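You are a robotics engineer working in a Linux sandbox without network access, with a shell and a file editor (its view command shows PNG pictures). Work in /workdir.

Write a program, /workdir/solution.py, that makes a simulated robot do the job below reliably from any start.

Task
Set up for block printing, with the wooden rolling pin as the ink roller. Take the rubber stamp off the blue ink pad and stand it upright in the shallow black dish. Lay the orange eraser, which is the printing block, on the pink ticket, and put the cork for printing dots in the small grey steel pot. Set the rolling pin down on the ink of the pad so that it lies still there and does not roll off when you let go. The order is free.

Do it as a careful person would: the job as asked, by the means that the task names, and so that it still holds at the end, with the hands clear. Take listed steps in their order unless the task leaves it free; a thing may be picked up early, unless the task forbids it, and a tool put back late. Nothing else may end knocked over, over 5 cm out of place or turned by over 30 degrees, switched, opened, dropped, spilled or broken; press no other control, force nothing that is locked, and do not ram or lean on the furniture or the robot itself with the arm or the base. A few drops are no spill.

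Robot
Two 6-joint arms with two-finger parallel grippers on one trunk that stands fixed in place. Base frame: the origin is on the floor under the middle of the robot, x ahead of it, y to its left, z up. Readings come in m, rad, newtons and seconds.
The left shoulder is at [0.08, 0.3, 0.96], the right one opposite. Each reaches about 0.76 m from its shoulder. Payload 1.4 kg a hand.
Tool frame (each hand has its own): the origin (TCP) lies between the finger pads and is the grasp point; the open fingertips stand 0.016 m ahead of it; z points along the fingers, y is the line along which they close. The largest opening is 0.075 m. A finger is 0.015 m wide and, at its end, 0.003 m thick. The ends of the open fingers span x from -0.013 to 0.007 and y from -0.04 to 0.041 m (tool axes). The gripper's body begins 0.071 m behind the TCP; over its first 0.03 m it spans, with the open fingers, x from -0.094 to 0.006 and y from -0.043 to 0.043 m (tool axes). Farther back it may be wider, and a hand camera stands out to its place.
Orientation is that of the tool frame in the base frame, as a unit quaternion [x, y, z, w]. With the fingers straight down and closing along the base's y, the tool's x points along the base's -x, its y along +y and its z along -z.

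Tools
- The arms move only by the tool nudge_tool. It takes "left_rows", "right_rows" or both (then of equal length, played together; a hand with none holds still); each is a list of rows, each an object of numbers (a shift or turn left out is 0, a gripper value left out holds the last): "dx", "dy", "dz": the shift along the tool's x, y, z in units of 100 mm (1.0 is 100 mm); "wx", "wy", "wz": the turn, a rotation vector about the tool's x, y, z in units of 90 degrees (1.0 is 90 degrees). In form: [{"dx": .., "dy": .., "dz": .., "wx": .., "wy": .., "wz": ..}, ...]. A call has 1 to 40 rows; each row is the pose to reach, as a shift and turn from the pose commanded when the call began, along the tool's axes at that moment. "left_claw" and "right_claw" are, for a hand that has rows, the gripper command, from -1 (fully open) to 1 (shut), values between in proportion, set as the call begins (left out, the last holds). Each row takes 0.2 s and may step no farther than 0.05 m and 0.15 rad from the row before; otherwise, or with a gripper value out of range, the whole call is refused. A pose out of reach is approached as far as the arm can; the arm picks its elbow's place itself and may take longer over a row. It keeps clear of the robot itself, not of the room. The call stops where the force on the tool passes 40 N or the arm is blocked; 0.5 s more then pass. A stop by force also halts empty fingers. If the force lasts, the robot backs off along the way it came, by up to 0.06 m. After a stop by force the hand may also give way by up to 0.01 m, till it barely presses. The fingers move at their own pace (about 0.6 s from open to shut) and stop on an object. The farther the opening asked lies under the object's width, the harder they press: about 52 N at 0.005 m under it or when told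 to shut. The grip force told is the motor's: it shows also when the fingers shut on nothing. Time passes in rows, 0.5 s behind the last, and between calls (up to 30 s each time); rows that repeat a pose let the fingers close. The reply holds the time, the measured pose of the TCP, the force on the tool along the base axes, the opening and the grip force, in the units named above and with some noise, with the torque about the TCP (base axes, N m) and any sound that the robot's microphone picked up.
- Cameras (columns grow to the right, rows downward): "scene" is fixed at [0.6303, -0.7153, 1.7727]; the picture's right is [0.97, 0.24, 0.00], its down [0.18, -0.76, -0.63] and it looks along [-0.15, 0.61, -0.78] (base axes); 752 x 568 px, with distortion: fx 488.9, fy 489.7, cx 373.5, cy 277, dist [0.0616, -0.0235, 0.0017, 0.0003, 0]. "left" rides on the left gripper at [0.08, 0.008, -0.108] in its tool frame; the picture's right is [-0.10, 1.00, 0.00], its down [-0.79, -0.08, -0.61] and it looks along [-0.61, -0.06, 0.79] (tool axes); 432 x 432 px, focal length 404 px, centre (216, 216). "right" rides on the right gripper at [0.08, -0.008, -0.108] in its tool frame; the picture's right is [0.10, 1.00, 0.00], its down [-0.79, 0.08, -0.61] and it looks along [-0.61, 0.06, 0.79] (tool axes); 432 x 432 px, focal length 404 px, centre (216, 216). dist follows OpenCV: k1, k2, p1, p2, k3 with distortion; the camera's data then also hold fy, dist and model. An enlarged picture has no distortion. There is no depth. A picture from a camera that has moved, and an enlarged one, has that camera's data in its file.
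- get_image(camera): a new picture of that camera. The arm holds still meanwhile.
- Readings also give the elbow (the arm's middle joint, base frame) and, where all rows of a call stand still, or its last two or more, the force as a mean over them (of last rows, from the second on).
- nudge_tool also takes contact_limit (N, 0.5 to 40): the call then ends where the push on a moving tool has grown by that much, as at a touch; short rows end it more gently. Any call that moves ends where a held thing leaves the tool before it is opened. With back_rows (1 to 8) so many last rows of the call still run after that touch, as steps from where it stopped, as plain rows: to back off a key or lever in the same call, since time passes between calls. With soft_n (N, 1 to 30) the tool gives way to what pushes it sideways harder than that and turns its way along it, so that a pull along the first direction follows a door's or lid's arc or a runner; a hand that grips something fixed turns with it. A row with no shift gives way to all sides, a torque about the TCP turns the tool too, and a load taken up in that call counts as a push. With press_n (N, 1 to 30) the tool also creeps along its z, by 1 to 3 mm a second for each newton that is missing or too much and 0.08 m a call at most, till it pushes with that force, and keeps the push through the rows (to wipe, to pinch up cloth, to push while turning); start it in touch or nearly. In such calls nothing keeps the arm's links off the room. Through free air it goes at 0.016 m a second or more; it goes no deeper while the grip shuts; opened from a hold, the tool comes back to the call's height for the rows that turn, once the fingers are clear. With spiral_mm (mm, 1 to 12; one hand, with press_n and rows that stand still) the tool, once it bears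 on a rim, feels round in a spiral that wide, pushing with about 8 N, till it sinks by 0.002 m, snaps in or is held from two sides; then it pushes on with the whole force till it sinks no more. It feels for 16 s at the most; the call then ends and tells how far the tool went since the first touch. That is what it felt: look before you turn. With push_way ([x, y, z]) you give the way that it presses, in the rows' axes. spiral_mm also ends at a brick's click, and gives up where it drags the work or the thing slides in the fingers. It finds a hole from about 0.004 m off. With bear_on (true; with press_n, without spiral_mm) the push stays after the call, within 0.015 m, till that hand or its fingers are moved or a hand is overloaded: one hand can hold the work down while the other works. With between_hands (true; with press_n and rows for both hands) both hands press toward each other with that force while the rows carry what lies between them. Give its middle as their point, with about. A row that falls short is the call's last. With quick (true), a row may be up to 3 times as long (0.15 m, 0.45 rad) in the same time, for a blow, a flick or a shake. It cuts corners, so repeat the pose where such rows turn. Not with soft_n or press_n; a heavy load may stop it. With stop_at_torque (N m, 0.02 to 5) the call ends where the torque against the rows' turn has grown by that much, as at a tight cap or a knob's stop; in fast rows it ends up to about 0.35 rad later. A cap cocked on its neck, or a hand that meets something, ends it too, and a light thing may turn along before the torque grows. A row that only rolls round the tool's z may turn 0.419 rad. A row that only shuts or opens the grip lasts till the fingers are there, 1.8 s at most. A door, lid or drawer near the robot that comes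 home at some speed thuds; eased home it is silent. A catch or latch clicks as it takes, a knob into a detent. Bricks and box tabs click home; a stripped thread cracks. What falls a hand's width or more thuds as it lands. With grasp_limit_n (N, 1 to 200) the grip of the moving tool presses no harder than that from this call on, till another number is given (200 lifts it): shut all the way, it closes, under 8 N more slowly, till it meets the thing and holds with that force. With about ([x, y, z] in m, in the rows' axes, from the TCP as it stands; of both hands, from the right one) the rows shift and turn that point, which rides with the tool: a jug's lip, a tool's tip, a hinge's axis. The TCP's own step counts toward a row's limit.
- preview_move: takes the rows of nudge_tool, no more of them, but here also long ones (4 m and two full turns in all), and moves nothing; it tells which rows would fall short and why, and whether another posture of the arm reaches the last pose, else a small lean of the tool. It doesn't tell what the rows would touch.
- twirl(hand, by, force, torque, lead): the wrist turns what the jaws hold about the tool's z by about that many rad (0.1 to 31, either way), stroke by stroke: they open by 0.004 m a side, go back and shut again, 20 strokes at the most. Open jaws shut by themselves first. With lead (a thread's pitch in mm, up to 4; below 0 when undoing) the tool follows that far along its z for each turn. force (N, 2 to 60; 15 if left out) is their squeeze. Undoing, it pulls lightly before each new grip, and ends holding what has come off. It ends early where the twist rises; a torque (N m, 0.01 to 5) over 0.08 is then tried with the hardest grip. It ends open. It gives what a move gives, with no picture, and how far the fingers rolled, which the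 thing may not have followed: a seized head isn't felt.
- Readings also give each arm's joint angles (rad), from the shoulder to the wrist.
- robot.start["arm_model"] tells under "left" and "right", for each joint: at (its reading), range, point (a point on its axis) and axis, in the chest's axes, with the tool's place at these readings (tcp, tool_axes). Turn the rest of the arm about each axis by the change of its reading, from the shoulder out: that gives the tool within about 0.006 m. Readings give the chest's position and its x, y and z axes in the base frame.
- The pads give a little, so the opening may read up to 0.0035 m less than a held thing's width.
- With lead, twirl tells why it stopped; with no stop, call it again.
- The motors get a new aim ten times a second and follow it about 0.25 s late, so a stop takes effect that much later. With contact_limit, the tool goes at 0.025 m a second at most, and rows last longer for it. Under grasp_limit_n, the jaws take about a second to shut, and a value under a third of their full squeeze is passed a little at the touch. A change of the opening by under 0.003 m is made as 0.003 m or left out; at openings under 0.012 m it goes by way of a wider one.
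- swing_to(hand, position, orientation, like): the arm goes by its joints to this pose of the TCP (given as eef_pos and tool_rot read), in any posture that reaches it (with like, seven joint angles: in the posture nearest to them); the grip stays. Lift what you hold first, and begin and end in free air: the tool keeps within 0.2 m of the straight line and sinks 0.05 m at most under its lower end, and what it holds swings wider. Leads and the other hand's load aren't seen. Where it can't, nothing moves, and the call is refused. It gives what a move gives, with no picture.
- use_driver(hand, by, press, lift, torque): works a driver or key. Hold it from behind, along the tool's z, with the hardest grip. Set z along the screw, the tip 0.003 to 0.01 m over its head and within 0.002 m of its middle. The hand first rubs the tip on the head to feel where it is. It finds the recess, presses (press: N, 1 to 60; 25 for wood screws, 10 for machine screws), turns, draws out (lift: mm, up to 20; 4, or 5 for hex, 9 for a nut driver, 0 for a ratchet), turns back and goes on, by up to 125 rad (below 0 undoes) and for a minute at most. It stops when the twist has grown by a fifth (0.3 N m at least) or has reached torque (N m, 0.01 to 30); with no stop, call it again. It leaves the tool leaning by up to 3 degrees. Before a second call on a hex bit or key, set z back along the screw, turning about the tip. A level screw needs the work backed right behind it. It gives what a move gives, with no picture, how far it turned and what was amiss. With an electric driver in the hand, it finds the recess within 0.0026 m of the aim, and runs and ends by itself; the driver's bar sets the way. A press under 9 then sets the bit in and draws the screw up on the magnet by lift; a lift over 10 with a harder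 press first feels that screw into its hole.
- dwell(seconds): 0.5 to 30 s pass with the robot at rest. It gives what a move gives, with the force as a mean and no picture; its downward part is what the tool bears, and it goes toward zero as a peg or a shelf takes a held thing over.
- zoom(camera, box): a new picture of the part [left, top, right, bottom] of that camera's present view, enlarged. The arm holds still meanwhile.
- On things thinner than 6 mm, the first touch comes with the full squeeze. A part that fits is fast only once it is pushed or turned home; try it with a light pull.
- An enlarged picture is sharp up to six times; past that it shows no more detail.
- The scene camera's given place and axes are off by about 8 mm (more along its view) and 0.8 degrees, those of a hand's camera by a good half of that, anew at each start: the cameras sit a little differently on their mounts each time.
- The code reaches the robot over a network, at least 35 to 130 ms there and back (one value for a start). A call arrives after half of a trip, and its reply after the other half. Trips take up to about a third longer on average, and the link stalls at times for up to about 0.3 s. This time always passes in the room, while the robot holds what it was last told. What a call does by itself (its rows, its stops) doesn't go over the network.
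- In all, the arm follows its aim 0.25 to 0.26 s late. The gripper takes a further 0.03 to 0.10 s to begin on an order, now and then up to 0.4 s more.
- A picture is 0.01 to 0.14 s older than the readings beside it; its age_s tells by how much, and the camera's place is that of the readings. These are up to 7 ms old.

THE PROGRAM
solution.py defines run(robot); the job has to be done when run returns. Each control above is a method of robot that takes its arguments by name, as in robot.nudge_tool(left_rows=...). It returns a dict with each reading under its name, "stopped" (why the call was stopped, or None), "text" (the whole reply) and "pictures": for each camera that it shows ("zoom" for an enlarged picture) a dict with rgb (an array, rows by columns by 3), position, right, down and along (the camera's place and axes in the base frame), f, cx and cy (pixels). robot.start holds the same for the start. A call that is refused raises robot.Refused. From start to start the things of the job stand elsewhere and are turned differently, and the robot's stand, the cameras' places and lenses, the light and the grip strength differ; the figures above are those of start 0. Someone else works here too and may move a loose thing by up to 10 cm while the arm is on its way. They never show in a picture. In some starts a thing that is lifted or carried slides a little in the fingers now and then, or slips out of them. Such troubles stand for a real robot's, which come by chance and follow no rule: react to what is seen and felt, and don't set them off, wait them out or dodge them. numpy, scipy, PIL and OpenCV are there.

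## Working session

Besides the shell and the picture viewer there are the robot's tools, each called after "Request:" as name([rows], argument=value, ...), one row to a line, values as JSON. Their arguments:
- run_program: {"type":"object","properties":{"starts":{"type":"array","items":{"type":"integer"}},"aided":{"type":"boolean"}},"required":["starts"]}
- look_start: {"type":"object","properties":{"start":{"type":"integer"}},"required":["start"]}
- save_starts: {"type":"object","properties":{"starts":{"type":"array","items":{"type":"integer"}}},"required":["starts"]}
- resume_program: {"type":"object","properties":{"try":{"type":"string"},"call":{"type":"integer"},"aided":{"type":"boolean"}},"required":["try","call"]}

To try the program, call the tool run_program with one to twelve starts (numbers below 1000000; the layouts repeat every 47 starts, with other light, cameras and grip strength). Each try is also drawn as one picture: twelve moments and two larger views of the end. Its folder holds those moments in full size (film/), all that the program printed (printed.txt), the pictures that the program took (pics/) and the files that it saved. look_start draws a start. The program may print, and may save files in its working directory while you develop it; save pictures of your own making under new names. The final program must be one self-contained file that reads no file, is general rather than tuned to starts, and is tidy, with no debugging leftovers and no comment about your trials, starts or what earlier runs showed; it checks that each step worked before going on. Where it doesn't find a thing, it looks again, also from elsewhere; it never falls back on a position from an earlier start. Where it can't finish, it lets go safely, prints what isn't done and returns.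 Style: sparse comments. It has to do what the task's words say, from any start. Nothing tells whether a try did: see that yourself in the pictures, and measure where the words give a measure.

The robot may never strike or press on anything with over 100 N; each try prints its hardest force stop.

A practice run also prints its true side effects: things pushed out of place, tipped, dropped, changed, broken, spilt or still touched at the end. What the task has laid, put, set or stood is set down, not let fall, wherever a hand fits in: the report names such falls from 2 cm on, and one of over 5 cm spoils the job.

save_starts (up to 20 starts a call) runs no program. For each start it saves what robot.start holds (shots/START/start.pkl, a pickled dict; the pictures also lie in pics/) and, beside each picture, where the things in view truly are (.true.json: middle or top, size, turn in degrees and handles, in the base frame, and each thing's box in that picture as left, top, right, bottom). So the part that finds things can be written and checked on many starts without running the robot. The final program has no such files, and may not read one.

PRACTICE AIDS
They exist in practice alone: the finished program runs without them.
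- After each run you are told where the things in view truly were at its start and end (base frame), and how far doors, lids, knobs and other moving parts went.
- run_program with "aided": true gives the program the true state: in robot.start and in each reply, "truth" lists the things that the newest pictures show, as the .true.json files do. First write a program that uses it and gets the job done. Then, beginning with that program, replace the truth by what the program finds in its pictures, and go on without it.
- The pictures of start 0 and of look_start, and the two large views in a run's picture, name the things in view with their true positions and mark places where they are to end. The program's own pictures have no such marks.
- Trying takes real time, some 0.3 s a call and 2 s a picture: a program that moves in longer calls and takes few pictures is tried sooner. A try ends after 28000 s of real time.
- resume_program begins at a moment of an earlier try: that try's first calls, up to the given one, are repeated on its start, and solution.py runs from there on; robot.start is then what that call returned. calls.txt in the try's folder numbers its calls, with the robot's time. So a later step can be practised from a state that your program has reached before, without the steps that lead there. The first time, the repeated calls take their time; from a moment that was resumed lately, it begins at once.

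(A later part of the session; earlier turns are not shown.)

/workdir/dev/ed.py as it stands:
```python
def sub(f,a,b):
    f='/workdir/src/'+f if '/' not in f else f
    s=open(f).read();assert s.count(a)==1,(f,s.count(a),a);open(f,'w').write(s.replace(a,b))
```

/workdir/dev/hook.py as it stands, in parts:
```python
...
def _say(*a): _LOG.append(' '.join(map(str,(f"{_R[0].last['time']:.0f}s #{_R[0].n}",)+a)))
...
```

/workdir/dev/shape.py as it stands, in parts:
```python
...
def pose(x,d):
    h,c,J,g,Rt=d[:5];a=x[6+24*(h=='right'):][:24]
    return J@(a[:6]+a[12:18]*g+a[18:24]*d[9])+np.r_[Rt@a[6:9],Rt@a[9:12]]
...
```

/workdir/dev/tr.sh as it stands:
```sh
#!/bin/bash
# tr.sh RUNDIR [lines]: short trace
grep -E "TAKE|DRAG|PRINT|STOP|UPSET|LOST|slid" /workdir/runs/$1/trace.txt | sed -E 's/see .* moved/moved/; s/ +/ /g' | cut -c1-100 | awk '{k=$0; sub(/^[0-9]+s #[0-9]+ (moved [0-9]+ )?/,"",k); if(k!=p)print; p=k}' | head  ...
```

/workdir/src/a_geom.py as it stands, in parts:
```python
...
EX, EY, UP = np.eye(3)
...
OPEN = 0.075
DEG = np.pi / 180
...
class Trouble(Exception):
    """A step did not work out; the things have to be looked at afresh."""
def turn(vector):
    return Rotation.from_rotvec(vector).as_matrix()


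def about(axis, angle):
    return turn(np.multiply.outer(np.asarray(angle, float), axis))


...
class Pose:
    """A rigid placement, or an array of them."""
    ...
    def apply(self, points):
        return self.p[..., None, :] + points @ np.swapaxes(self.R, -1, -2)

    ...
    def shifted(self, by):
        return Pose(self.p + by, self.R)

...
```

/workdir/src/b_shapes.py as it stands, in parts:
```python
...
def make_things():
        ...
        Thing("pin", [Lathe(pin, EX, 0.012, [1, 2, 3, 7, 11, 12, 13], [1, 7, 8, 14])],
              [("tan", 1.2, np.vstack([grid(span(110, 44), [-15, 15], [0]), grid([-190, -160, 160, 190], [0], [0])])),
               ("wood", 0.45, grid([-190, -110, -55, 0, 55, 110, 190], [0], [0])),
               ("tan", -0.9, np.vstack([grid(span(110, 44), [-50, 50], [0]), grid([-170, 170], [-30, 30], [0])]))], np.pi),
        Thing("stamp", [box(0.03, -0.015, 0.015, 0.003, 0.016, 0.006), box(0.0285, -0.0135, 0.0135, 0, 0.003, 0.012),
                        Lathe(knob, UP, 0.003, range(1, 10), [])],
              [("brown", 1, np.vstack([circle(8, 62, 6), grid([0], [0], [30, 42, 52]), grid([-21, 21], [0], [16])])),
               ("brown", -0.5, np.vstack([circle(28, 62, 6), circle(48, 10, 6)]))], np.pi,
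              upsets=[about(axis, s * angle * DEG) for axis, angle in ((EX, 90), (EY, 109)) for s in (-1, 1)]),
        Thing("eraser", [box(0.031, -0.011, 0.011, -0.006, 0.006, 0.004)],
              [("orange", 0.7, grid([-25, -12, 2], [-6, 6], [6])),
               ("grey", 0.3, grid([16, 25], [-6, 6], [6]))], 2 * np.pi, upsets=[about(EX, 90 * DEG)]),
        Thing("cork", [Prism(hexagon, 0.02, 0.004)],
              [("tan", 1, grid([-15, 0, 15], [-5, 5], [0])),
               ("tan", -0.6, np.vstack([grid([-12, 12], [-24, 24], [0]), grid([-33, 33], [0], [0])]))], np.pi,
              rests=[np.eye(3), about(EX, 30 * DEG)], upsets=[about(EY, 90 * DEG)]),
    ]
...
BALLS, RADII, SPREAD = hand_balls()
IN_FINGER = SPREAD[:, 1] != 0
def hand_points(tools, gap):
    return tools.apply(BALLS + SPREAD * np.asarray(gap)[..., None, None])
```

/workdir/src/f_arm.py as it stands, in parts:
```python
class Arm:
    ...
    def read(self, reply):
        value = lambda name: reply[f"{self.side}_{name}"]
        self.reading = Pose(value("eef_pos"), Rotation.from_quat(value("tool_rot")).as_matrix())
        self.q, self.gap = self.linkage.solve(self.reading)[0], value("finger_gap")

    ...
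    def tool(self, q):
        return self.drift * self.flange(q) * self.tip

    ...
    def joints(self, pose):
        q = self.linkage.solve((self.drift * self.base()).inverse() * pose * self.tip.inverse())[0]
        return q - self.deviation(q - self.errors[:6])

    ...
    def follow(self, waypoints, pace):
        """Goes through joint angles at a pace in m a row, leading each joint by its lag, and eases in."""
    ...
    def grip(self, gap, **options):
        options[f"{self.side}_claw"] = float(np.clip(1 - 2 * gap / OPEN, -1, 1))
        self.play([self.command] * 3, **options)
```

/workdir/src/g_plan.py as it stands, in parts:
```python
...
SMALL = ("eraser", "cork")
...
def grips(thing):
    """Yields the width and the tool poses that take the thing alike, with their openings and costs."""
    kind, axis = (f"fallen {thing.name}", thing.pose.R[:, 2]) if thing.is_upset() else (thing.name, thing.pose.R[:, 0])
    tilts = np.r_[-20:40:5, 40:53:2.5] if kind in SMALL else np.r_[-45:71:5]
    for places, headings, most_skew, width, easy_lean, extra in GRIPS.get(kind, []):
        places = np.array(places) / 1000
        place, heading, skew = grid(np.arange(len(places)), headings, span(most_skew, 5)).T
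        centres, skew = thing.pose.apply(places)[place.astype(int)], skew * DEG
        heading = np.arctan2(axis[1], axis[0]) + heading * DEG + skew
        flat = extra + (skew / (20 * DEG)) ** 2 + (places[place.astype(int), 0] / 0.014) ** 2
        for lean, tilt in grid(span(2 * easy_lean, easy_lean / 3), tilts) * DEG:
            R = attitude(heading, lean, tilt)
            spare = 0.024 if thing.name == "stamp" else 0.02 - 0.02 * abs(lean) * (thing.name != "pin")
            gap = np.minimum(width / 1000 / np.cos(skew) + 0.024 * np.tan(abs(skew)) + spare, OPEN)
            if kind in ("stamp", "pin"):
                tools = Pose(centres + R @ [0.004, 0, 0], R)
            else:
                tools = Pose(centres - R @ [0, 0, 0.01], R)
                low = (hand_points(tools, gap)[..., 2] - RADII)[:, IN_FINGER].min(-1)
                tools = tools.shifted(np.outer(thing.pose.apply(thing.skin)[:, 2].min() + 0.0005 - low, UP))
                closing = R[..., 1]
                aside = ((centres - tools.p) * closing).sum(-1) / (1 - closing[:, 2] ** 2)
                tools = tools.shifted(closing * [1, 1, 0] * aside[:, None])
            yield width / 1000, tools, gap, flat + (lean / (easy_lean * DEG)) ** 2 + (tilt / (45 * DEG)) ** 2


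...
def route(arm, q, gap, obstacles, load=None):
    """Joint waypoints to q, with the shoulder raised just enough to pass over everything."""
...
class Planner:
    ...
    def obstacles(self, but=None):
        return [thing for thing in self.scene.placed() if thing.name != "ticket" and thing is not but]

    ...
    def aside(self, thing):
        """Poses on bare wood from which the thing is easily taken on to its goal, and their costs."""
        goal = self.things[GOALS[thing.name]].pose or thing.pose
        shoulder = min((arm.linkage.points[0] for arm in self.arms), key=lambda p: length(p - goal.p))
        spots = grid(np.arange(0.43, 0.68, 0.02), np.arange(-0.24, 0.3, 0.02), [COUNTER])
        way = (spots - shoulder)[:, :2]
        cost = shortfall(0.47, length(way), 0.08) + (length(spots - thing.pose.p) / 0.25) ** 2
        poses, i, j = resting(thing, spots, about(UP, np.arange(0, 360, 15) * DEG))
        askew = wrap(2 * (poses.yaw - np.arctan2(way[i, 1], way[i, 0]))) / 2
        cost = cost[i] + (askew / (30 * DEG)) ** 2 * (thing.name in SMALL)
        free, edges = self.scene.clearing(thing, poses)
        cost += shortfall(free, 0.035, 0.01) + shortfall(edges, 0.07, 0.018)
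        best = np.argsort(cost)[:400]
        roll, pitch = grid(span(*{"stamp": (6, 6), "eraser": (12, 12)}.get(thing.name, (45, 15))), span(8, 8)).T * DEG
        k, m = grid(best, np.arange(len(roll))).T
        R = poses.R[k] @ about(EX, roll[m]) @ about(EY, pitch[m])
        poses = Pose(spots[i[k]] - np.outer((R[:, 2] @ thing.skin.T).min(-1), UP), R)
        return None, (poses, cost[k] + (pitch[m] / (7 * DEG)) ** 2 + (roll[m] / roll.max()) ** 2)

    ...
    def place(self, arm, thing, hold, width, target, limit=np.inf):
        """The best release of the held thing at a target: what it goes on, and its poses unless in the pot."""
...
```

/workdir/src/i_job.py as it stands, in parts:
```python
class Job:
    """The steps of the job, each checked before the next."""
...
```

```bash
cd /workdir && python3 - <<'E'
exec(open('dev/ed.py').read())
sub('b_shapes.py','''              upsets=[about(axis, s * angle * DEG) for axis, angle in ((EX, 90), (EY, 109)) for s in (-1, 1)]),''','''              upsets=[turn(s * DEG * tip) for tip in (90 * EX, 68 * EX, 109 * EY) for s in (-1, 1)]),''')
s=open('src/g_plan.py').read()
a=s.index('            if kind in ("stamp", "pin"):');b=s.index('            yield width')
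s=s[:a]+'''            tools = Pose(centres - R @ ([0, 0, 0.01] if kind in SMALL else [-0.004, 0, 0]), R)
            lift = bottom + 0.0005 - (hand_points(tools, gap)[..., 2] - RADII)[:, IN_FINGER].min(-1)
            tools = tools.shifted(np.outer(lift if kind in SMALL else np.maximum(lift, 0), UP))
            closing = R[..., 1]
            aside = ((centres - tools.p) * closing).sum(-1) / (1 - closing[:, 2] ** 2)
            tools = tools.shifted(closing * [1, 1, 0] * aside[:, None])
'''+s[b:]
open('src/g_plan.py','w').write(s)
sub('g_plan.py','''    tilts = np.r_[-20:40:5''','''    bottom = thing.pose.apply(thing.skin)[:, 2].min()
    tilts = np.r_[-20:40:5''')
sub('g_plan.py','np.arange(0.43, 0.68, 0.02)','np.arange(0.45, 0.68, 0.02)')
E
cat > dev/tslip.py <<'E'


_done=set();_line_up=Job.line_up
def _slip(s,arm,thing,target):
    if thing.name in _done: return _line_up(s,arm,thing,target)
    _done.add(thing.name)
    rng=np.random.default_rng(int(s.scene.overview.rgb.sum())%100000+len(_done))
    move=s.planner.place(arm,thing,s.hold,arm.gap+.002,target(thing))
    way=np.vstack([arm.q,route(arm,arm.joints(move.hover),arm.gap,s.planner.obstacles(thing),s.hold.apply(thing.skin[::3]))])
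    u=rng.uniform(.15,1);arm.follow([way[1],way[1]+u*(way[2]-way[1])],.02)
    _say('TESTSLIP',thing.name,round(u,2),(arm.tool(arm.q)*s.hold).p*1e3)
    arm.grip(OPEN);arm.grip(0);raise Trouble('test slip')
Job.line_up=_slip
E
sed -i 's/TAKE|DRAG/TAKE|TESTSLIP|DRAG/' dev/tr.sh; dev/mk.sh dev/tslip.py; python3 dev/tplan.py stamp,pin,cork,eraser 9 17| cut -c1-220
```

```text
 9 | st r 1.2+0.0 w31 l0 t50>l0 t50 | co l 0.6+0.7 w20 l4 t30>l0 t12 | er l 1.7+0.0 w22 l0 t42>l-0 t42 | pi r 0.0+0.1 w55 l0 t-10>l5 t-10
17 | st r 1.0+0.0 w31 l0 t45>l0 t45 | co l 0.5+1.0 w20 l-4 t25>l0 t12 | er l 5.1+0.0 w22 l11 t50>l12 t45 | pi l 2.4+1.3 w55 l27 t35>l17 t35
```

Request:
run_program(starts=[58,61,62,63], aided=true)

```text
start 58: the program ran to its end; ended at 2137 s after 883 calls; force stops 0; side effects: rolling pin on the floor; sill dish was pushed out of place; ink pad was pushed out of place; sill dish was dropped, not set down; picture: runs/017_start58/film.png
truly, at the start (base frame, m): rubber stamp middle [0.514, -0.135, 0.963], turned -90.0 degrees; dark dish middle [0.641, -0.301, 0.926], turned -94.0 degrees; eraser middle [0.667, -0.031, 0.916], turned 132.0 degrees; laundry ticket middle [0.609, 0.112, 0.911], turned 111.0 degrees; cork middle [0.509, 0.158, 0.921], turned -169.0 degrees; small steel pot middle [0.462, 0.284, 0.943], turned -73.0 degrees; rolling pin middle [0.426, -0.058, 0.938], turned 87.0 degrees; ink pad top [0.514, -0.135, 0.924], turned -90.0 degrees; ink pad middle [0.55, -0.135, 0.918], turned -90.0 degrees
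truly, at the end (base frame, m): rubber stamp middle [0.46, -0.016, 0.949], turned -87.0 degrees; eraser middle [0.599, 0.077, 0.918], turned 146.0 degrees; laundry ticket middle [0.609, 0.112, 0.911], turned 111.0 degrees; small steel pot middle [0.462, 0.284, 0.943], turned -73.0 degrees; ink pad top [0.541, -0.066, 0.924], turned -93.0 degrees
truly, parts that move: cupboard door turns from 0 (shut) to 94 (open) degrees: 0 at the start, 0 to 0 on the way, 0 at the end; tap lever turns from 0 (shut) to 40 (open) degrees: 0 at the start, 0 to 0 on the way, 0 at the end; tap spout turns from 0 (shut) to 60 (open) degrees: 0 at the start, 0 to 0 on the way, 0 at the end
the stamp has slipped out
something has been moved
something has been moved
the cork has slipped out
the eraser has slipped out
the pin has slipped out
something is in the way
something is in the way
something is in the way
something is in the way
something is in the way
something is in the way
something is in the way
something is in the way
the pin is out of reach
something has been moved
the pin is not to be found
not done: the stamp is not in its place (dish)
not done: the pin is not in its place (pad)
real 2125 cpu 211 sim 2136.4 calls 883

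start 61: the program ran to its end; ended at 1070 s after 494 calls; force stops 0; side effects: stamp tipped; stamp was dropped, not set down; rubber stamp was let fall 7 cm into its place; picture: runs/017_start61/film.png
truly, at the start (base frame, m): rubber stamp middle [0.514, -0.159, 0.963], turned -90.0 degrees; dark dish middle [0.549, -0.308, 0.926], turned -87.0 degrees; eraser middle [0.662, 0.117, 0.916], turned 139.0 degrees; laundry ticket middle [0.542, 0.005, 0.911], turned -97.0 degrees; cork middle [0.459, 0.095, 0.921], turned 118.0 degrees; small steel pot middle [0.424, 0.229, 0.943], turned -93.0 degrees; rolling pin middle [0.411, -0.15, 0.938], turned -86.0 degrees; ink pad top [0.514, -0.159, 0.924], turned -90.0 degrees; ink pad middle [0.55, -0.159, 0.918], turned -90.0 degrees
truly, at the end (base frame, m): rubber stamp middle [0.535, -0.347, 0.929], turned -142.0 degrees; dark dish middle [0.519, -0.347, 0.926], turned -85.0 degrees; eraser middle [0.534, -0.002, 0.918], turned 107.0 degrees; laundry ticket middle [0.534, 0.002, 0.911], turned -91.0 degrees; cork middle [0.428, 0.22, 0.924], turned 56.0 degrees; small steel pot middle [0.423, 0.231, 0.943], turned -93.0 degrees; rolling pin middle [0.518, -0.15, 0.954], turned -122.0 degrees
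truly, parts that move: cupboard door turns from 0 (shut) to 94 (open) degrees: 0 at the start, 0 to 0 on the way, 0 at the end
the stamp has slipped out
the cork has slipped out
something has been moved
something has been moved
the eraser has slipped out
the pin has slipped out
something has been moved
the stamp is out of reach
the stamp is out of reach
not done: the stamp is not in its place (dish)
real 1204 cpu 196 sim 1069.1 calls 494

start 62: the program ran to its end; ended at 776 s after 375 calls; force stops 0; side effects: stamp was dropped, not set down; rubber stamp was let fall 5 cm into its place; picture: runs/017_start62/film.png
truly, at the start (base frame, m): rubber stamp middle [0.514, -0.157, 0.963], turned -90.0 degrees; dark dish middle [0.57, -0.317, 0.926], turned -90.0 degrees; eraser middle [0.666, 0.149, 0.916], turned 104.0 degrees; laundry ticket middle [0.557, 0.063, 0.911], turned 4.0 degrees; cork middle [0.655, -0.053, 0.921], turned -130.0 degrees; small steel pot middle [0.468, 0.176, 0.943], turned 3.0 degrees; rolling pin middle [0.419, -0.153, 0.938], turned -86.0 degrees; ink pad top [0.514, -0.157, 0.924], turned -90.0 degrees; ink pad middle [0.55, -0.157, 0.918], turned -90.0 degrees
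truly, at the end (base frame, m): rubber stamp middle [0.566, -0.307, 0.953], turned -95.0 degrees; dark dish middle [0.567, -0.313, 0.926], turned -89.0 degrees; eraser middle [0.562, 0.063, 0.918], turned 165.0 degrees; laundry ticket middle [0.558, 0.062, 0.911], turned 4.0 degrees; small steel pot middle [0.468, 0.177, 0.943], turned 2.0 degrees; rolling pin middle [0.521, -0.155, 0.954], turned -111.0 degrees
truly, parts that move: cupboard door turns from 0 (shut) to 94 (open) degrees: 0 at the start, 0 to 0 on the way, 0 at the end
the stamp has slipped out
the cork has slipped out
the eraser has slipped out
the pin has slipped out
the pin has slipped out
real 742 cpu 97 sim 775.3 calls 375

start 63: the program ran to its end; ended at 1137 s after 447 calls; force stops 0; side effects: stamp tipped; stamp was dropped, not set down; rubber stamp was let fall 7 cm into its place; rolling pin was let fall 2 cm into its place; picture: runs/017_start63/film.png
truly, at the start (base frame, m): rubber stamp middle [0.514, -0.118, 0.963], turned -90.0 degrees; dark dish middle [0.65, -0.301, 0.926], turned -134.0 degrees; eraser middle [0.562, 0.076, 0.916], turned -125.0 degrees; laundry ticket middle [0.604, 0.266, 0.911], turned -120.0 degrees; cork middle [0.566, -0.003, 0.921], turned -69.0 degrees; small steel pot middle [0.464, 0.161, 0.943], turned -103.0 degrees; rolling pin middle [0.425, -0.118, 0.938], turned -90.0 degrees; ink pad top [0.514, -0.118, 0.924], turned -90.0 degrees; ink pad middle [0.55, -0.118, 0.918], turned -90.0 degrees; cupboard door middle [0.427, -0.145, 0.51], turned to 0.0 degrees (shut 0.0, open 94.0)
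truly, at the end (base frame, m): rubber stamp middle [0.596, -0.051, 0.929], turned 3.0 degrees; dark dish middle [0.65, -0.301, 0.926], turned -134.0 degrees; eraser middle [0.583, 0.223, 0.918], turned -113.0 degrees; laundry ticket middle [0.604, 0.266, 0.911], turned -120.0 degrees; cork middle [0.429, 0.255, 0.924], turned 129.0 degrees; small steel pot middle [0.429, 0.253, 0.943], turned -104.0 degrees; rolling pin middle [0.525, -0.115, 0.954], turned -89.0 degrees
truly, parts that move: cupboard door turns from 0 (shut) to 94 (open) degrees: 0 at the start, 0 to 0 on the way, 0 at the end; tap lever turns from 0 (shut) to 40 (open) degrees: 0 at the start, 0 to 0 on the way, 0 at the end; tap spout turns from 0 (shut) to 60 (open) degrees: 0 at the start, 0 to 0 on the way, 0 at the end
the stamp has slipped out
the stamp is not to be found
the cork has slipped out
the eraser has slipped out
the pin has slipped out
something has been moved
the stamp is not to be found
not done: the stamp is not in its place (dish)
real 1186 cpu 150 sim 1137.0 calls 447
```

```bash
cd /workdir; for s in 58 61; do echo == $s; dev/tr.sh 017_start$s 42; done
```

```text
== 58
115s #48 TAKE stamp right 0.8/0.8 h-31 l0 t40 [ 522.3 -137.1 983.4] gap 55
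148s #63 TESTSLIP stamp 0.79 [ 603.7 -260.7 967.9]
158s #67 PRINT the stamp has slipped out
167s #73 moved 0 LOST ['stamp']
198s #80 TAKE stamp right 0.8/0.8 h-16 l0 t40 [ 613.1 -314.4 974.4] gap 55
210s #85 moved inf LOST ['stamp']
210s #85 PRINT something has been moved
222s #91 moved 0 LOST ['stamp']
257s #100 TAKE stamp right 0.8/0.8 h-16 l0 t40 [ 588.1 -293. 974.4] gap 55
268s #105 moved inf LOST ['stamp']
268s #105 PRINT something has been moved
280s #111 moved 0 LOST ['stamp']
280s #111 TAKE cork left 0.6/1.5 h-75 l4 t30 [520.2 160.4 928.6] gap 41
299s #116 moved 0 LOST ['stamp']
319s #128 TESTSLIP cork 0.98 [ 473.7 283.2 1016.2]
337s #135 moved 2 LOST ['stamp', 'cork']
337s #135 PRINT the cork has slipped out
350s #142 moved 0 UPSET ['stamp'] 
350s #142 DRAG eraser right 1.0 h-90 l40 t-10 [669. -34.1 935.8] [-101.4 27.2 0. ]
370s #147 moved 2 UPSET ['stamp'] 
406s #166 TAKE eraser left 1.0/1.0 h-47 l3 t40 [585.2 -9.3 927.4] gap 41
425s #171 moved 3 UPSET ['stamp'] 
451s #186 TESTSLIP eraser 0.75 [611.9 78.6 949.9]
461s #190 PRINT the eraser has slipped out
471s #196 moved 0 UPSET ['stamp'] 
471s #196 TAKE pin right 0.6/1.0 h87 l7 t30 [437.4 -64.6 935.5] gap 75
490s #201 moved 3 UPSET ['stamp'] 
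511s #212 TESTSLIP pin 0.33 [468.2 -87.6 988.3]
518s #216 PRINT the pin has slipped out
522s #223 moved 0 UPSET ['stamp'] 
522s #223 TAKE pin right 1.1/1.3 h86 l-20 t-15 [465.9 -95.7 939.6] gap 75
535s #228 moved 5 UPSET ['stamp'] 
567s #242 PRINT something is in the way
577s #248 moved 0 UPSET ['stamp'] 
577s #248 TAKE pin right 1.1/1.3 h86 l-20 t-15 [464.2 -91.7 939.6] gap 75
595s #253 moved 1 UPSET ['stamp'] 
626s #267 PRINT something is in the way
637s #273 moved 0 UPSET ['stamp'] 
637s #273 TAKE stamp right 7.3/7.6 h30 l-13 t25 [ 566.7 -328.9 949. ] gap 63
654s #278 moved 2 UPSET ['stamp'] 
715s #305 slid [ 1. 0. -1. 0. 6.1 -0. ]
732s #312 PRINT something is in the way
== 61
116s #48 TAKE stamp right 0.2/0.2 h31 l0 t20 [ 512.4 -159.1 984.6] gap 55
152s #66 TESTSLIP stamp 0.87 [ 514.4 -272.7 965.8]
162s #70 PRINT the stamp has slipped out
170s #76 moved 0 UPSET ['stamp'] 
170s #76 DRAG stamp right 0.1 h120 l-10 t-10 [ 521.1 -301.1 994.2] [39. 22.5 0. ]
191s #82 moved 1 UPSET ['stamp'] 
225s #100 DRAG stamp right 0.1 h-105 l10 t-10 [ 526.2 -292.5 994.2] [21.2 21.2 0. ]
246s #106 moved 1 UPSET ['stamp'] 
280s #125 TAKE cork left 0.3/1.1 h-147 l4 t-10 [456.8 96.7 928.6] gap 41
304s #131 moved 0 UPSET ['stamp'] 
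322s #141 TESTSLIP cork 0.39 [ 446.9 169.7 1024.9]
341s #148 moved 3 UPSET ['stamp'] LOST ['cork']
341s #148 PRINT the cork has slipped out
353s #155 moved 0 UPSET ['stamp'] 
353s #155 TAKE cork left 2.6/2.7 h-60 l2 t0 [446.9 190.6 927.7] gap 64
374s #160 moved 13 UPSET ['stamp'] 
374s #160 PRINT something has been moved
385s #166 moved 0 UPSET ['stamp'] 
385s #166 TAKE cork left 6.6/6.9 h39 l16 t35 [448.8 173.4 931.3] gap 34
409s #171 moved 13 UPSET ['stamp'] 
409s #171 PRINT something has been moved
419s #177 moved 0 UPSET ['stamp'] 
419s #177 TAKE eraser left 1.0/1.0 h-39 l0 t45 [656.7 125.3 925.9] gap 42
435s #182 moved 1 UPSET ['stamp'] 
454s #193 TESTSLIP eraser 0.56 [596.4 57.8 959.6]
464s #197 PRINT the eraser has slipped out
474s #203 moved 0 UPSET ['stamp'] 
474s #203 TAKE eraser left 1.0/1.0 h-65 l0 t42 [595.6 63.3 926.2] gap 44
490s #208 moved 0 UPSET ['stamp'] 
514s #226 slid [ 5.4 0. -0.6 0. 4.7 0. ]
520s #231 moved 0 UPSET ['stamp'] 
543s #245 TAKE pin right 0.2/3.3 h95 l0 t20 [ 413.2 -152.9 936.1] gap 75
561s #250 moved 2 UPSET ['stamp'] 
579s #261 TESTSLIP pin 0.28 [ 444. -149.3 972.9]
586s #265 PRINT the pin has slipped out
596s #271 moved 0 UPSET ['stamp'] 
596s #271 TAKE pin right 1.1/4.1 h84 l-20 t15 [ 449.6 -150.4 939.7] gap 75
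614s #276 moved 5 UPSET ['stamp'] 
673s #313 DRAG stamp right 0.1 h-105 l10 t-0 [ 556.4 -290.3 961.4] [-21.2 -21.2 0. ]
694s #319 moved 2 UPSET ['stamp'] 
726s #339 DRAG stamp right 0.1 h-105 l10 t-0 [ 546.6 -303. 961.4] [-21.2 -21.2 0. ]
746s #345 moved 3 UPSET ['stamp'] 
```

View /workdir/runs/017_start58/film.png

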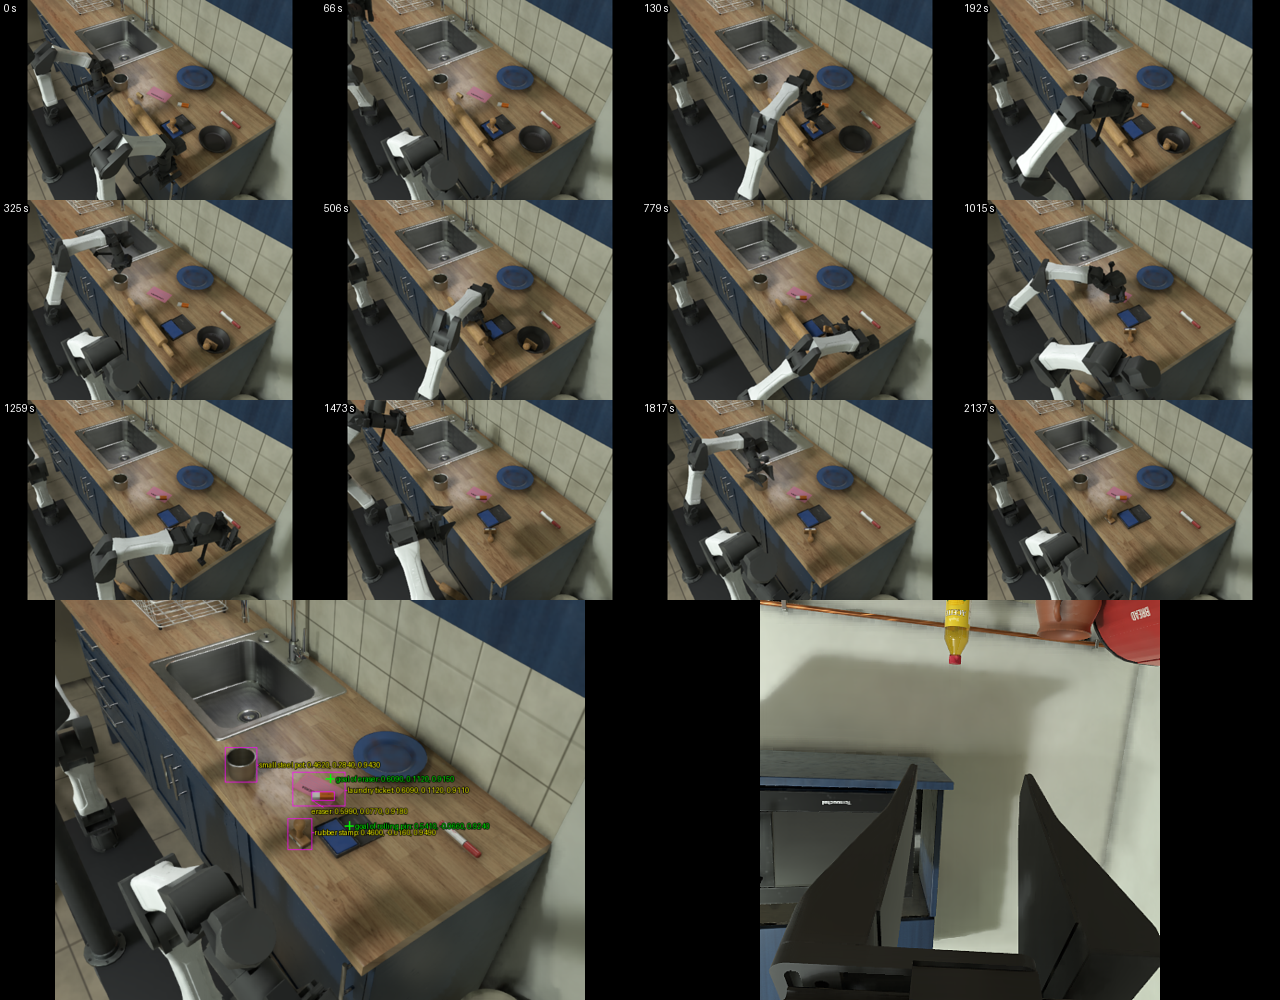

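```bash
cd /workdir; wc -l src/*.py; ls runs | tail; cat dev/mk.sh; cat src/i_job.py
```

```text
   99 src/a_geom.py
  217 src/b_shapes.py
  288 src/c_vision.py
   63 src/d_kin.py
  114 src/e_grain.py
  162 src/f_arm.py
  296 src/g_plan.py
  181 src/h_scene.py
  288 src/i_job.py
 1708 total
015_start49
015_start53
016_start100
016_start55
016_start57
016_start96
017_start58
017_start61
017_start62
017_start63
#!/bin/bash
# mk.sh [extra files]: development build
cd /workdir; cat src/*.py "$@" dev/hook.py > solution.py; python3 -m py_compile solution.py
class Job:
    """The steps of the job, each checked before the next."""

    def __init__(self, robot):
        self.robot, self.scene = robot, Scene(robot)
        self.arms, self.things = self.scene.arms, self.scene.things
        self.planner = Planner(self.scene)
        self.hold = self.empty_bias = None
        self.tries = dict.fromkeys(GOALS, 0)

    def travel(self, arm, q):
        if abs(arm.q - PARKED).max() < 0.1:
            arm.follow([READY], 0.035)
        held = self.scene.held
        load = self.hold.apply(held.skin[::3]) if held else None
        arm.follow(route(arm, q, arm.gap, self.planner.obstacles(held), load), 0.02 if held else 0.035)

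    def park(self, arm):
        if abs(arm.q - PARKED).max() > 0.1:
            self.travel(arm, READY)
            arm.bias, arm.drift = np.zeros(6), Pose()
            arm.follow([PARKED], 0.035)
        if arm.astray:
            arm.swing(PARKED)

    def survey(self):
        for arm in self.arms:
            self.park(arm)
        self.scene.draw_map(self.scene.tiles())

    def peek(self, point):
        """A hand's picture of the point from above, if a hand gets there."""
        moves = [(move, arm) for arm in self.arms if (move := self.planner.vantage(arm, point))]
        if not moves:
            return None
        move, arm = min(moves, key=lambda item: item[0].cost)
        self.park(self.arms[arm is self.arms[0]])
        self.travel(arm, arm.joints(move.tool))
        return self.scene.hand_view(arm)

    def check_pot(self, expected):
        pot, cork = self.things["pot"], self.things["cork"]
        landed, cork.pose = cork.pose, None
        view = pot.pose and self.peek(pot.pose.p + UP * 0.05)
        if view:
            self.scene.update([view], pot)
        self.scene.potted = self.scene.cork_in_pot(view) if view and pot.pose else expected
        cork.pose = None if self.scene.potted else landed

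    def hunt(self, thing):
        """Looks for a thing with the hands' cameras, from where it was last seen outward."""
        if thing.name == "cork":
            self.check_pot(False)
        points = grid([0.48, 0.66], span(0.45, 0.15), [COUNTER])
        for point in sorted(points, key=lambda p: length(p - thing.last_seen)):
            if thing.pose or thing not in self.scene.loose():
                break
            if view := self.peek(point):
                self.scene.locate(thing, [view], anywhere=True)
        for arm in self.arms:
            self.park(arm)
        if not thing.pose:
            self.scene.first = None

    def check_hold(self, arm, views):
        """Corrects the place of the held thing in the hand, if it has clearly slid."""
        held, tool = self.scene.held, arm.tool(arm.q)
        x, y, z = tool.R.T
        twists = np.array([np.r_[x, 0, 0, 0], np.r_[z, 0, 0, 0], np.r_[0, 0, 0, y / max(held.radius, 0.03)]])
        same, slid = (judge(held, tool * self.hold, views, twists * reach, self.scene.others(held))
                      for reach in (0.001, 0.014))
        if slid.seen > 0.25 and slid.score > max(same.score + 0.06, SURE):
            self.hold = tool.inverse() * slid.pose
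        held.pose = tool * self.hold

    def confirm_held(self, arm):
        thing = self.scene.held
        if thing and arm.gap < 0.008:
            self.scene.land(arm.tool(arm.q) * self.hold)
            arm.follow([arm.q - 0.15 * SHOULDER], 0.01)
            if thing.name == "cork":
                self.check_pot(False)
            raise Trouble(f"the {thing.name} has slipped out")

    def look(self, arm, wanted=None):
        """Looks with the hand and the scene camera; tells how far anything has moved."""
        self.confirm_held(arm)
        tool, held = arm.tool(arm.q), self.scene.held
        if held:
            held.pose = tool * self.hold
        views = [self.scene.hand_view(arm), self.scene.tile(*tool.p[:2], 0.24)]
        if held:
            self.check_hold(arm, views)
        return self.scene.update(views, wanted)

    def descend(self, arm, hover, tool, stop):
        """Comes in from the hover pose to a height above the tool pose, looking again halfway."""
        way = hover.p - tool.p
        arm.settle(hover, 0.003, 3)
        arm.settle(tool.shifted(way / 2), 0.0025, 2)
        if self.look(arm) > 0.01:
            raise Trouble("something has been moved")
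        arm.settle(tool.shifted(way / way[2] * (stop + 0.008)), 0.0025, 2)
        if arm.settle(tool.shifted(way / way[2] * stop), 0.0015, 3)[2] > 0.006:
            raise Trouble("something is in the way")

    def press(self, arm, tool, most=0.015):
        """Lowers the hand to the pose and on until it is lightly borne."""
        for depth in np.arange(0.002, most, 0.003):
            arm.line(tool.shifted(-UP * depth), 0.002)
            if arm.tool(arm.q).p[2] > tool.p[2] - depth + 0.003:
                break

    def approach(self, arm, thing, move):
        """Brings the hand over the thing; returns the hover and tool poses, corrected by sight."""
        planned = thing.pose
        arm.grip(move.gap)
        self.travel(arm, arm.joints(move.hover))
        if self.look(arm, thing) > 0.01:
            raise Trouble("something has been moved")
        thing.handled, shift = True, thing.shift_from(planned)
        return shift * move.hover, shift * move.tool

    def drag(self, thing, arm, move, shift):
        hover, tool = self.approach(arm, thing, move)
        self.descend(arm, hover, tool, 0.005)
        self.press(arm, tool)
        arm.bias = arm.bias + arm.joints(arm.tool(arm.q).shifted(-UP * 0.008)) - arm.q
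        arm.line(arm.tool(arm.q).shifted(shift), 0.004)
        arm.line(arm.tool(arm.q).shifted(UP * 0.04), 0.004)

    def take(self, thing, plan):
        """Grips the thing; returns the move that would put it back."""
        arm, move = plan.arm, plan.pick
        hover, tool = self.approach(arm, thing, move)
        try:
            self.descend(arm, hover, tool, 0.005 if thing.name == "eraser" else 0.002)
            if thing.name == "eraser":
                self.press(arm, tool)
            arm.grip(0, grasp_limit_n=50 if thing.name == "pin" else 30)
            if not plan.width - 0.007 < arm.gap < plan.width + 0.005:
                raise Trouble(f"the {thing.name} was not gripped")
        except Trouble:
            arm.grip(move.gap)
            arm.line(hover)
            raise
        tool = arm.tool(arm.q)
        self.scene.held, self.hold, self.empty_bias = thing, settled(tool.inverse() * thing.pose, thing), arm.bias
        return Move(0, tool, tool.shifted(0.6 * (move.hover.p - move.tool.p)), move.gap)

    def line_up(self, arm, thing, target):
        """Carries the thing over its target; returns the release, checked by sight."""
        for _ in range(4):
            goal, poses = target(thing)
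            if not (move := self.planner.place(arm, thing, self.hold, arm.gap + 0.002, (goal, poses))):
                raise Trouble(f"the {thing.name} cannot be put there as it is held")
            self.travel(arm, arm.joints(move.hover))
            planned, hold = goal and goal.pose, self.hold
            moved = self.look(arm, goal)
            if moved == np.inf:
                raise Trouble(f"the {goal.name} has gone from its place")
            if moved < 0.01 and length(self.hold.apply(thing.skin) - hold.apply(thing.skin)).max() < 0.012:
                shift = goal.shift_from(planned) if goal else Pose()
                slip = Pose(hold.p - self.hold.p) if poses else Pose()
                return Move(0, shift * move.tool * slip, shift * move.hover * slip, move.gap), not poses
        raise Trouble(f"the {thing.name} could not be lined up")

    def release(self, arm, thing, move):
        if thing.name == "pin":
            arm.unload(self.empty_bias)
            arm.grip(arm.gap + 0.006)
            arm.wait(2)
        arm.grip(move.gap)
        self.scene.land(arm.tool(arm.q) * self.hold)
        if thing.name == "pin":
            arm.wait(2)
        arm.line(move.hover, 0.004)

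    def put(self, arm, thing, target):
        move, into_pot = self.line_up(arm, thing, target)
        try:
            self.descend(arm, move.hover, move.tool, 0 if into_pot else 0.007)
            if not into_pot:
                self.press(arm, move.tool)
        except Trouble:
            arm.line(move.hover)
            raise
        self.release(arm, thing, move)
        if into_pot:
            self.check_pot(True)

    def let_go(self, arm, thing, move):
        """Lowers the held thing from the hover pose until it is borne, and opens the hand."""
        with suppress(Trouble):
            self.travel(arm, arm.joints(move.hover))
            arm.settle(move.tool.shifted(UP * 0.007), 0.003, 2)
        with suppress(Trouble):
            tool = arm.tool(arm.q)
            self.press(arm, tool, (tool * self.hold).apply(thing.skin)[:, 2].min() - COUNTER + 0.012)
        self.confirm_held(arm)
        self.release(arm, thing, move)

    def carry(self, arm, thing, target, back):
        """Sets the held thing down at the target or, failing that, aside or where it came from."""
        for attempt, target in enumerate([target] * 3 + [self.planner.aside]):
            try:
                if attempt == 0:
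                    arm.settle(back.hover, 0.006, 2)
                elif not self.things[GOALS[thing.name]].pose:
                    self.travel(arm, arm.joints(back.hover))
                    thing.pose = arm.tool(arm.q) * self.hold
                    self.scene.locate_all(self.scene.tiles())
                return self.put(arm, thing, target)
            except Trouble as trouble:
                if not self.scene.held:
                    raise
                arm.wait(1)
                self.confirm_held(arm)
                print(trouble)
        self.let_go(arm, thing, back)

    def bring(self, thing):
        """Brings the thing to its goal or, where that is too hard, to a better place first."""
        for needed in (self.things[GOALS[thing.name]], thing):
            if not needed.pose:
                self.hunt(needed)
            if self.scene.is_done(thing.name):
                return
            if not needed.pose:
                self.tries[thing.name] += 2
                raise Trouble(f"the {needed.name} is not to be found")
        target = self.planner.onto_goal
        plan = self.planner.transfer(thing, target(thing), 20)
        if not plan or plan.cost > 7:
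            if relay := self.planner.transfer(thing, self.planner.aside(thing), plan.cost - 3 if plan else 30):
                plan, target = relay, self.planner.aside
        awkward = not plan or (plan.pick.cost > 5 and self.tries[thing.name] < 3)
        if awkward and (thing.name in SMALL or (thing.is_upset() and not plan)) and (way := self.planner.drag(thing)):
            return self.drag(thing, *way)
        if not plan:
            if view := self.peek(thing.pose.p):
                self.scene.update([view], thing)
            raise Trouble(f"the {thing.name} is out of reach")
        self.carry(plan.arm, thing, target, self.take(thing, plan))

    def next_thing(self):
        todo = [name for name in GOALS if not self.scene.is_done(name) and self.tries[name] < 8]
        if self.scene.lies_on("stamp", "pad"):
            todo = [name for name in todo if name != "pin"]
        return min(todo, key=lambda name: self.tries[name] // 3, default=None)

    def all_still(self):
        pin = self.things["pin"]
        before = pin.pose
        self.arms[0].wait(5)
        self.survey()
        return not self.next_thing() and not (before and pin.pose and pin.apart(before) > 0.004)

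    def prepare(self):
        for arm in self.arms:
            arm.line(arm.tool(arm.q).shifted([-0.02, 0, max(0.0, 1.025 - arm.reading.p[2])]), 0.03)
            arm.follow([PARKED], 0.035)
            arm.swing(PARKED)
        self.scene.calibrate()

    def work(self):
        for _ in range(40):
            try:
                if not self.scene.calibrated:
                    self.prepare()
                self.survey()
                if name := self.next_thing():
                    self.tries[name] += 1
                    self.bring(self.things[name])
                elif self.all_still():
                    return
            except Trouble as trouble:
                print(trouble)
                if self.scene.held:
                    return


def run(robot):
    job = Job(robot)
    job.work()
    for name, goal in GOALS.items():
        if not job.scene.is_done(name):
            print(f"not done: the {name} is not in its place ({goal})")
```

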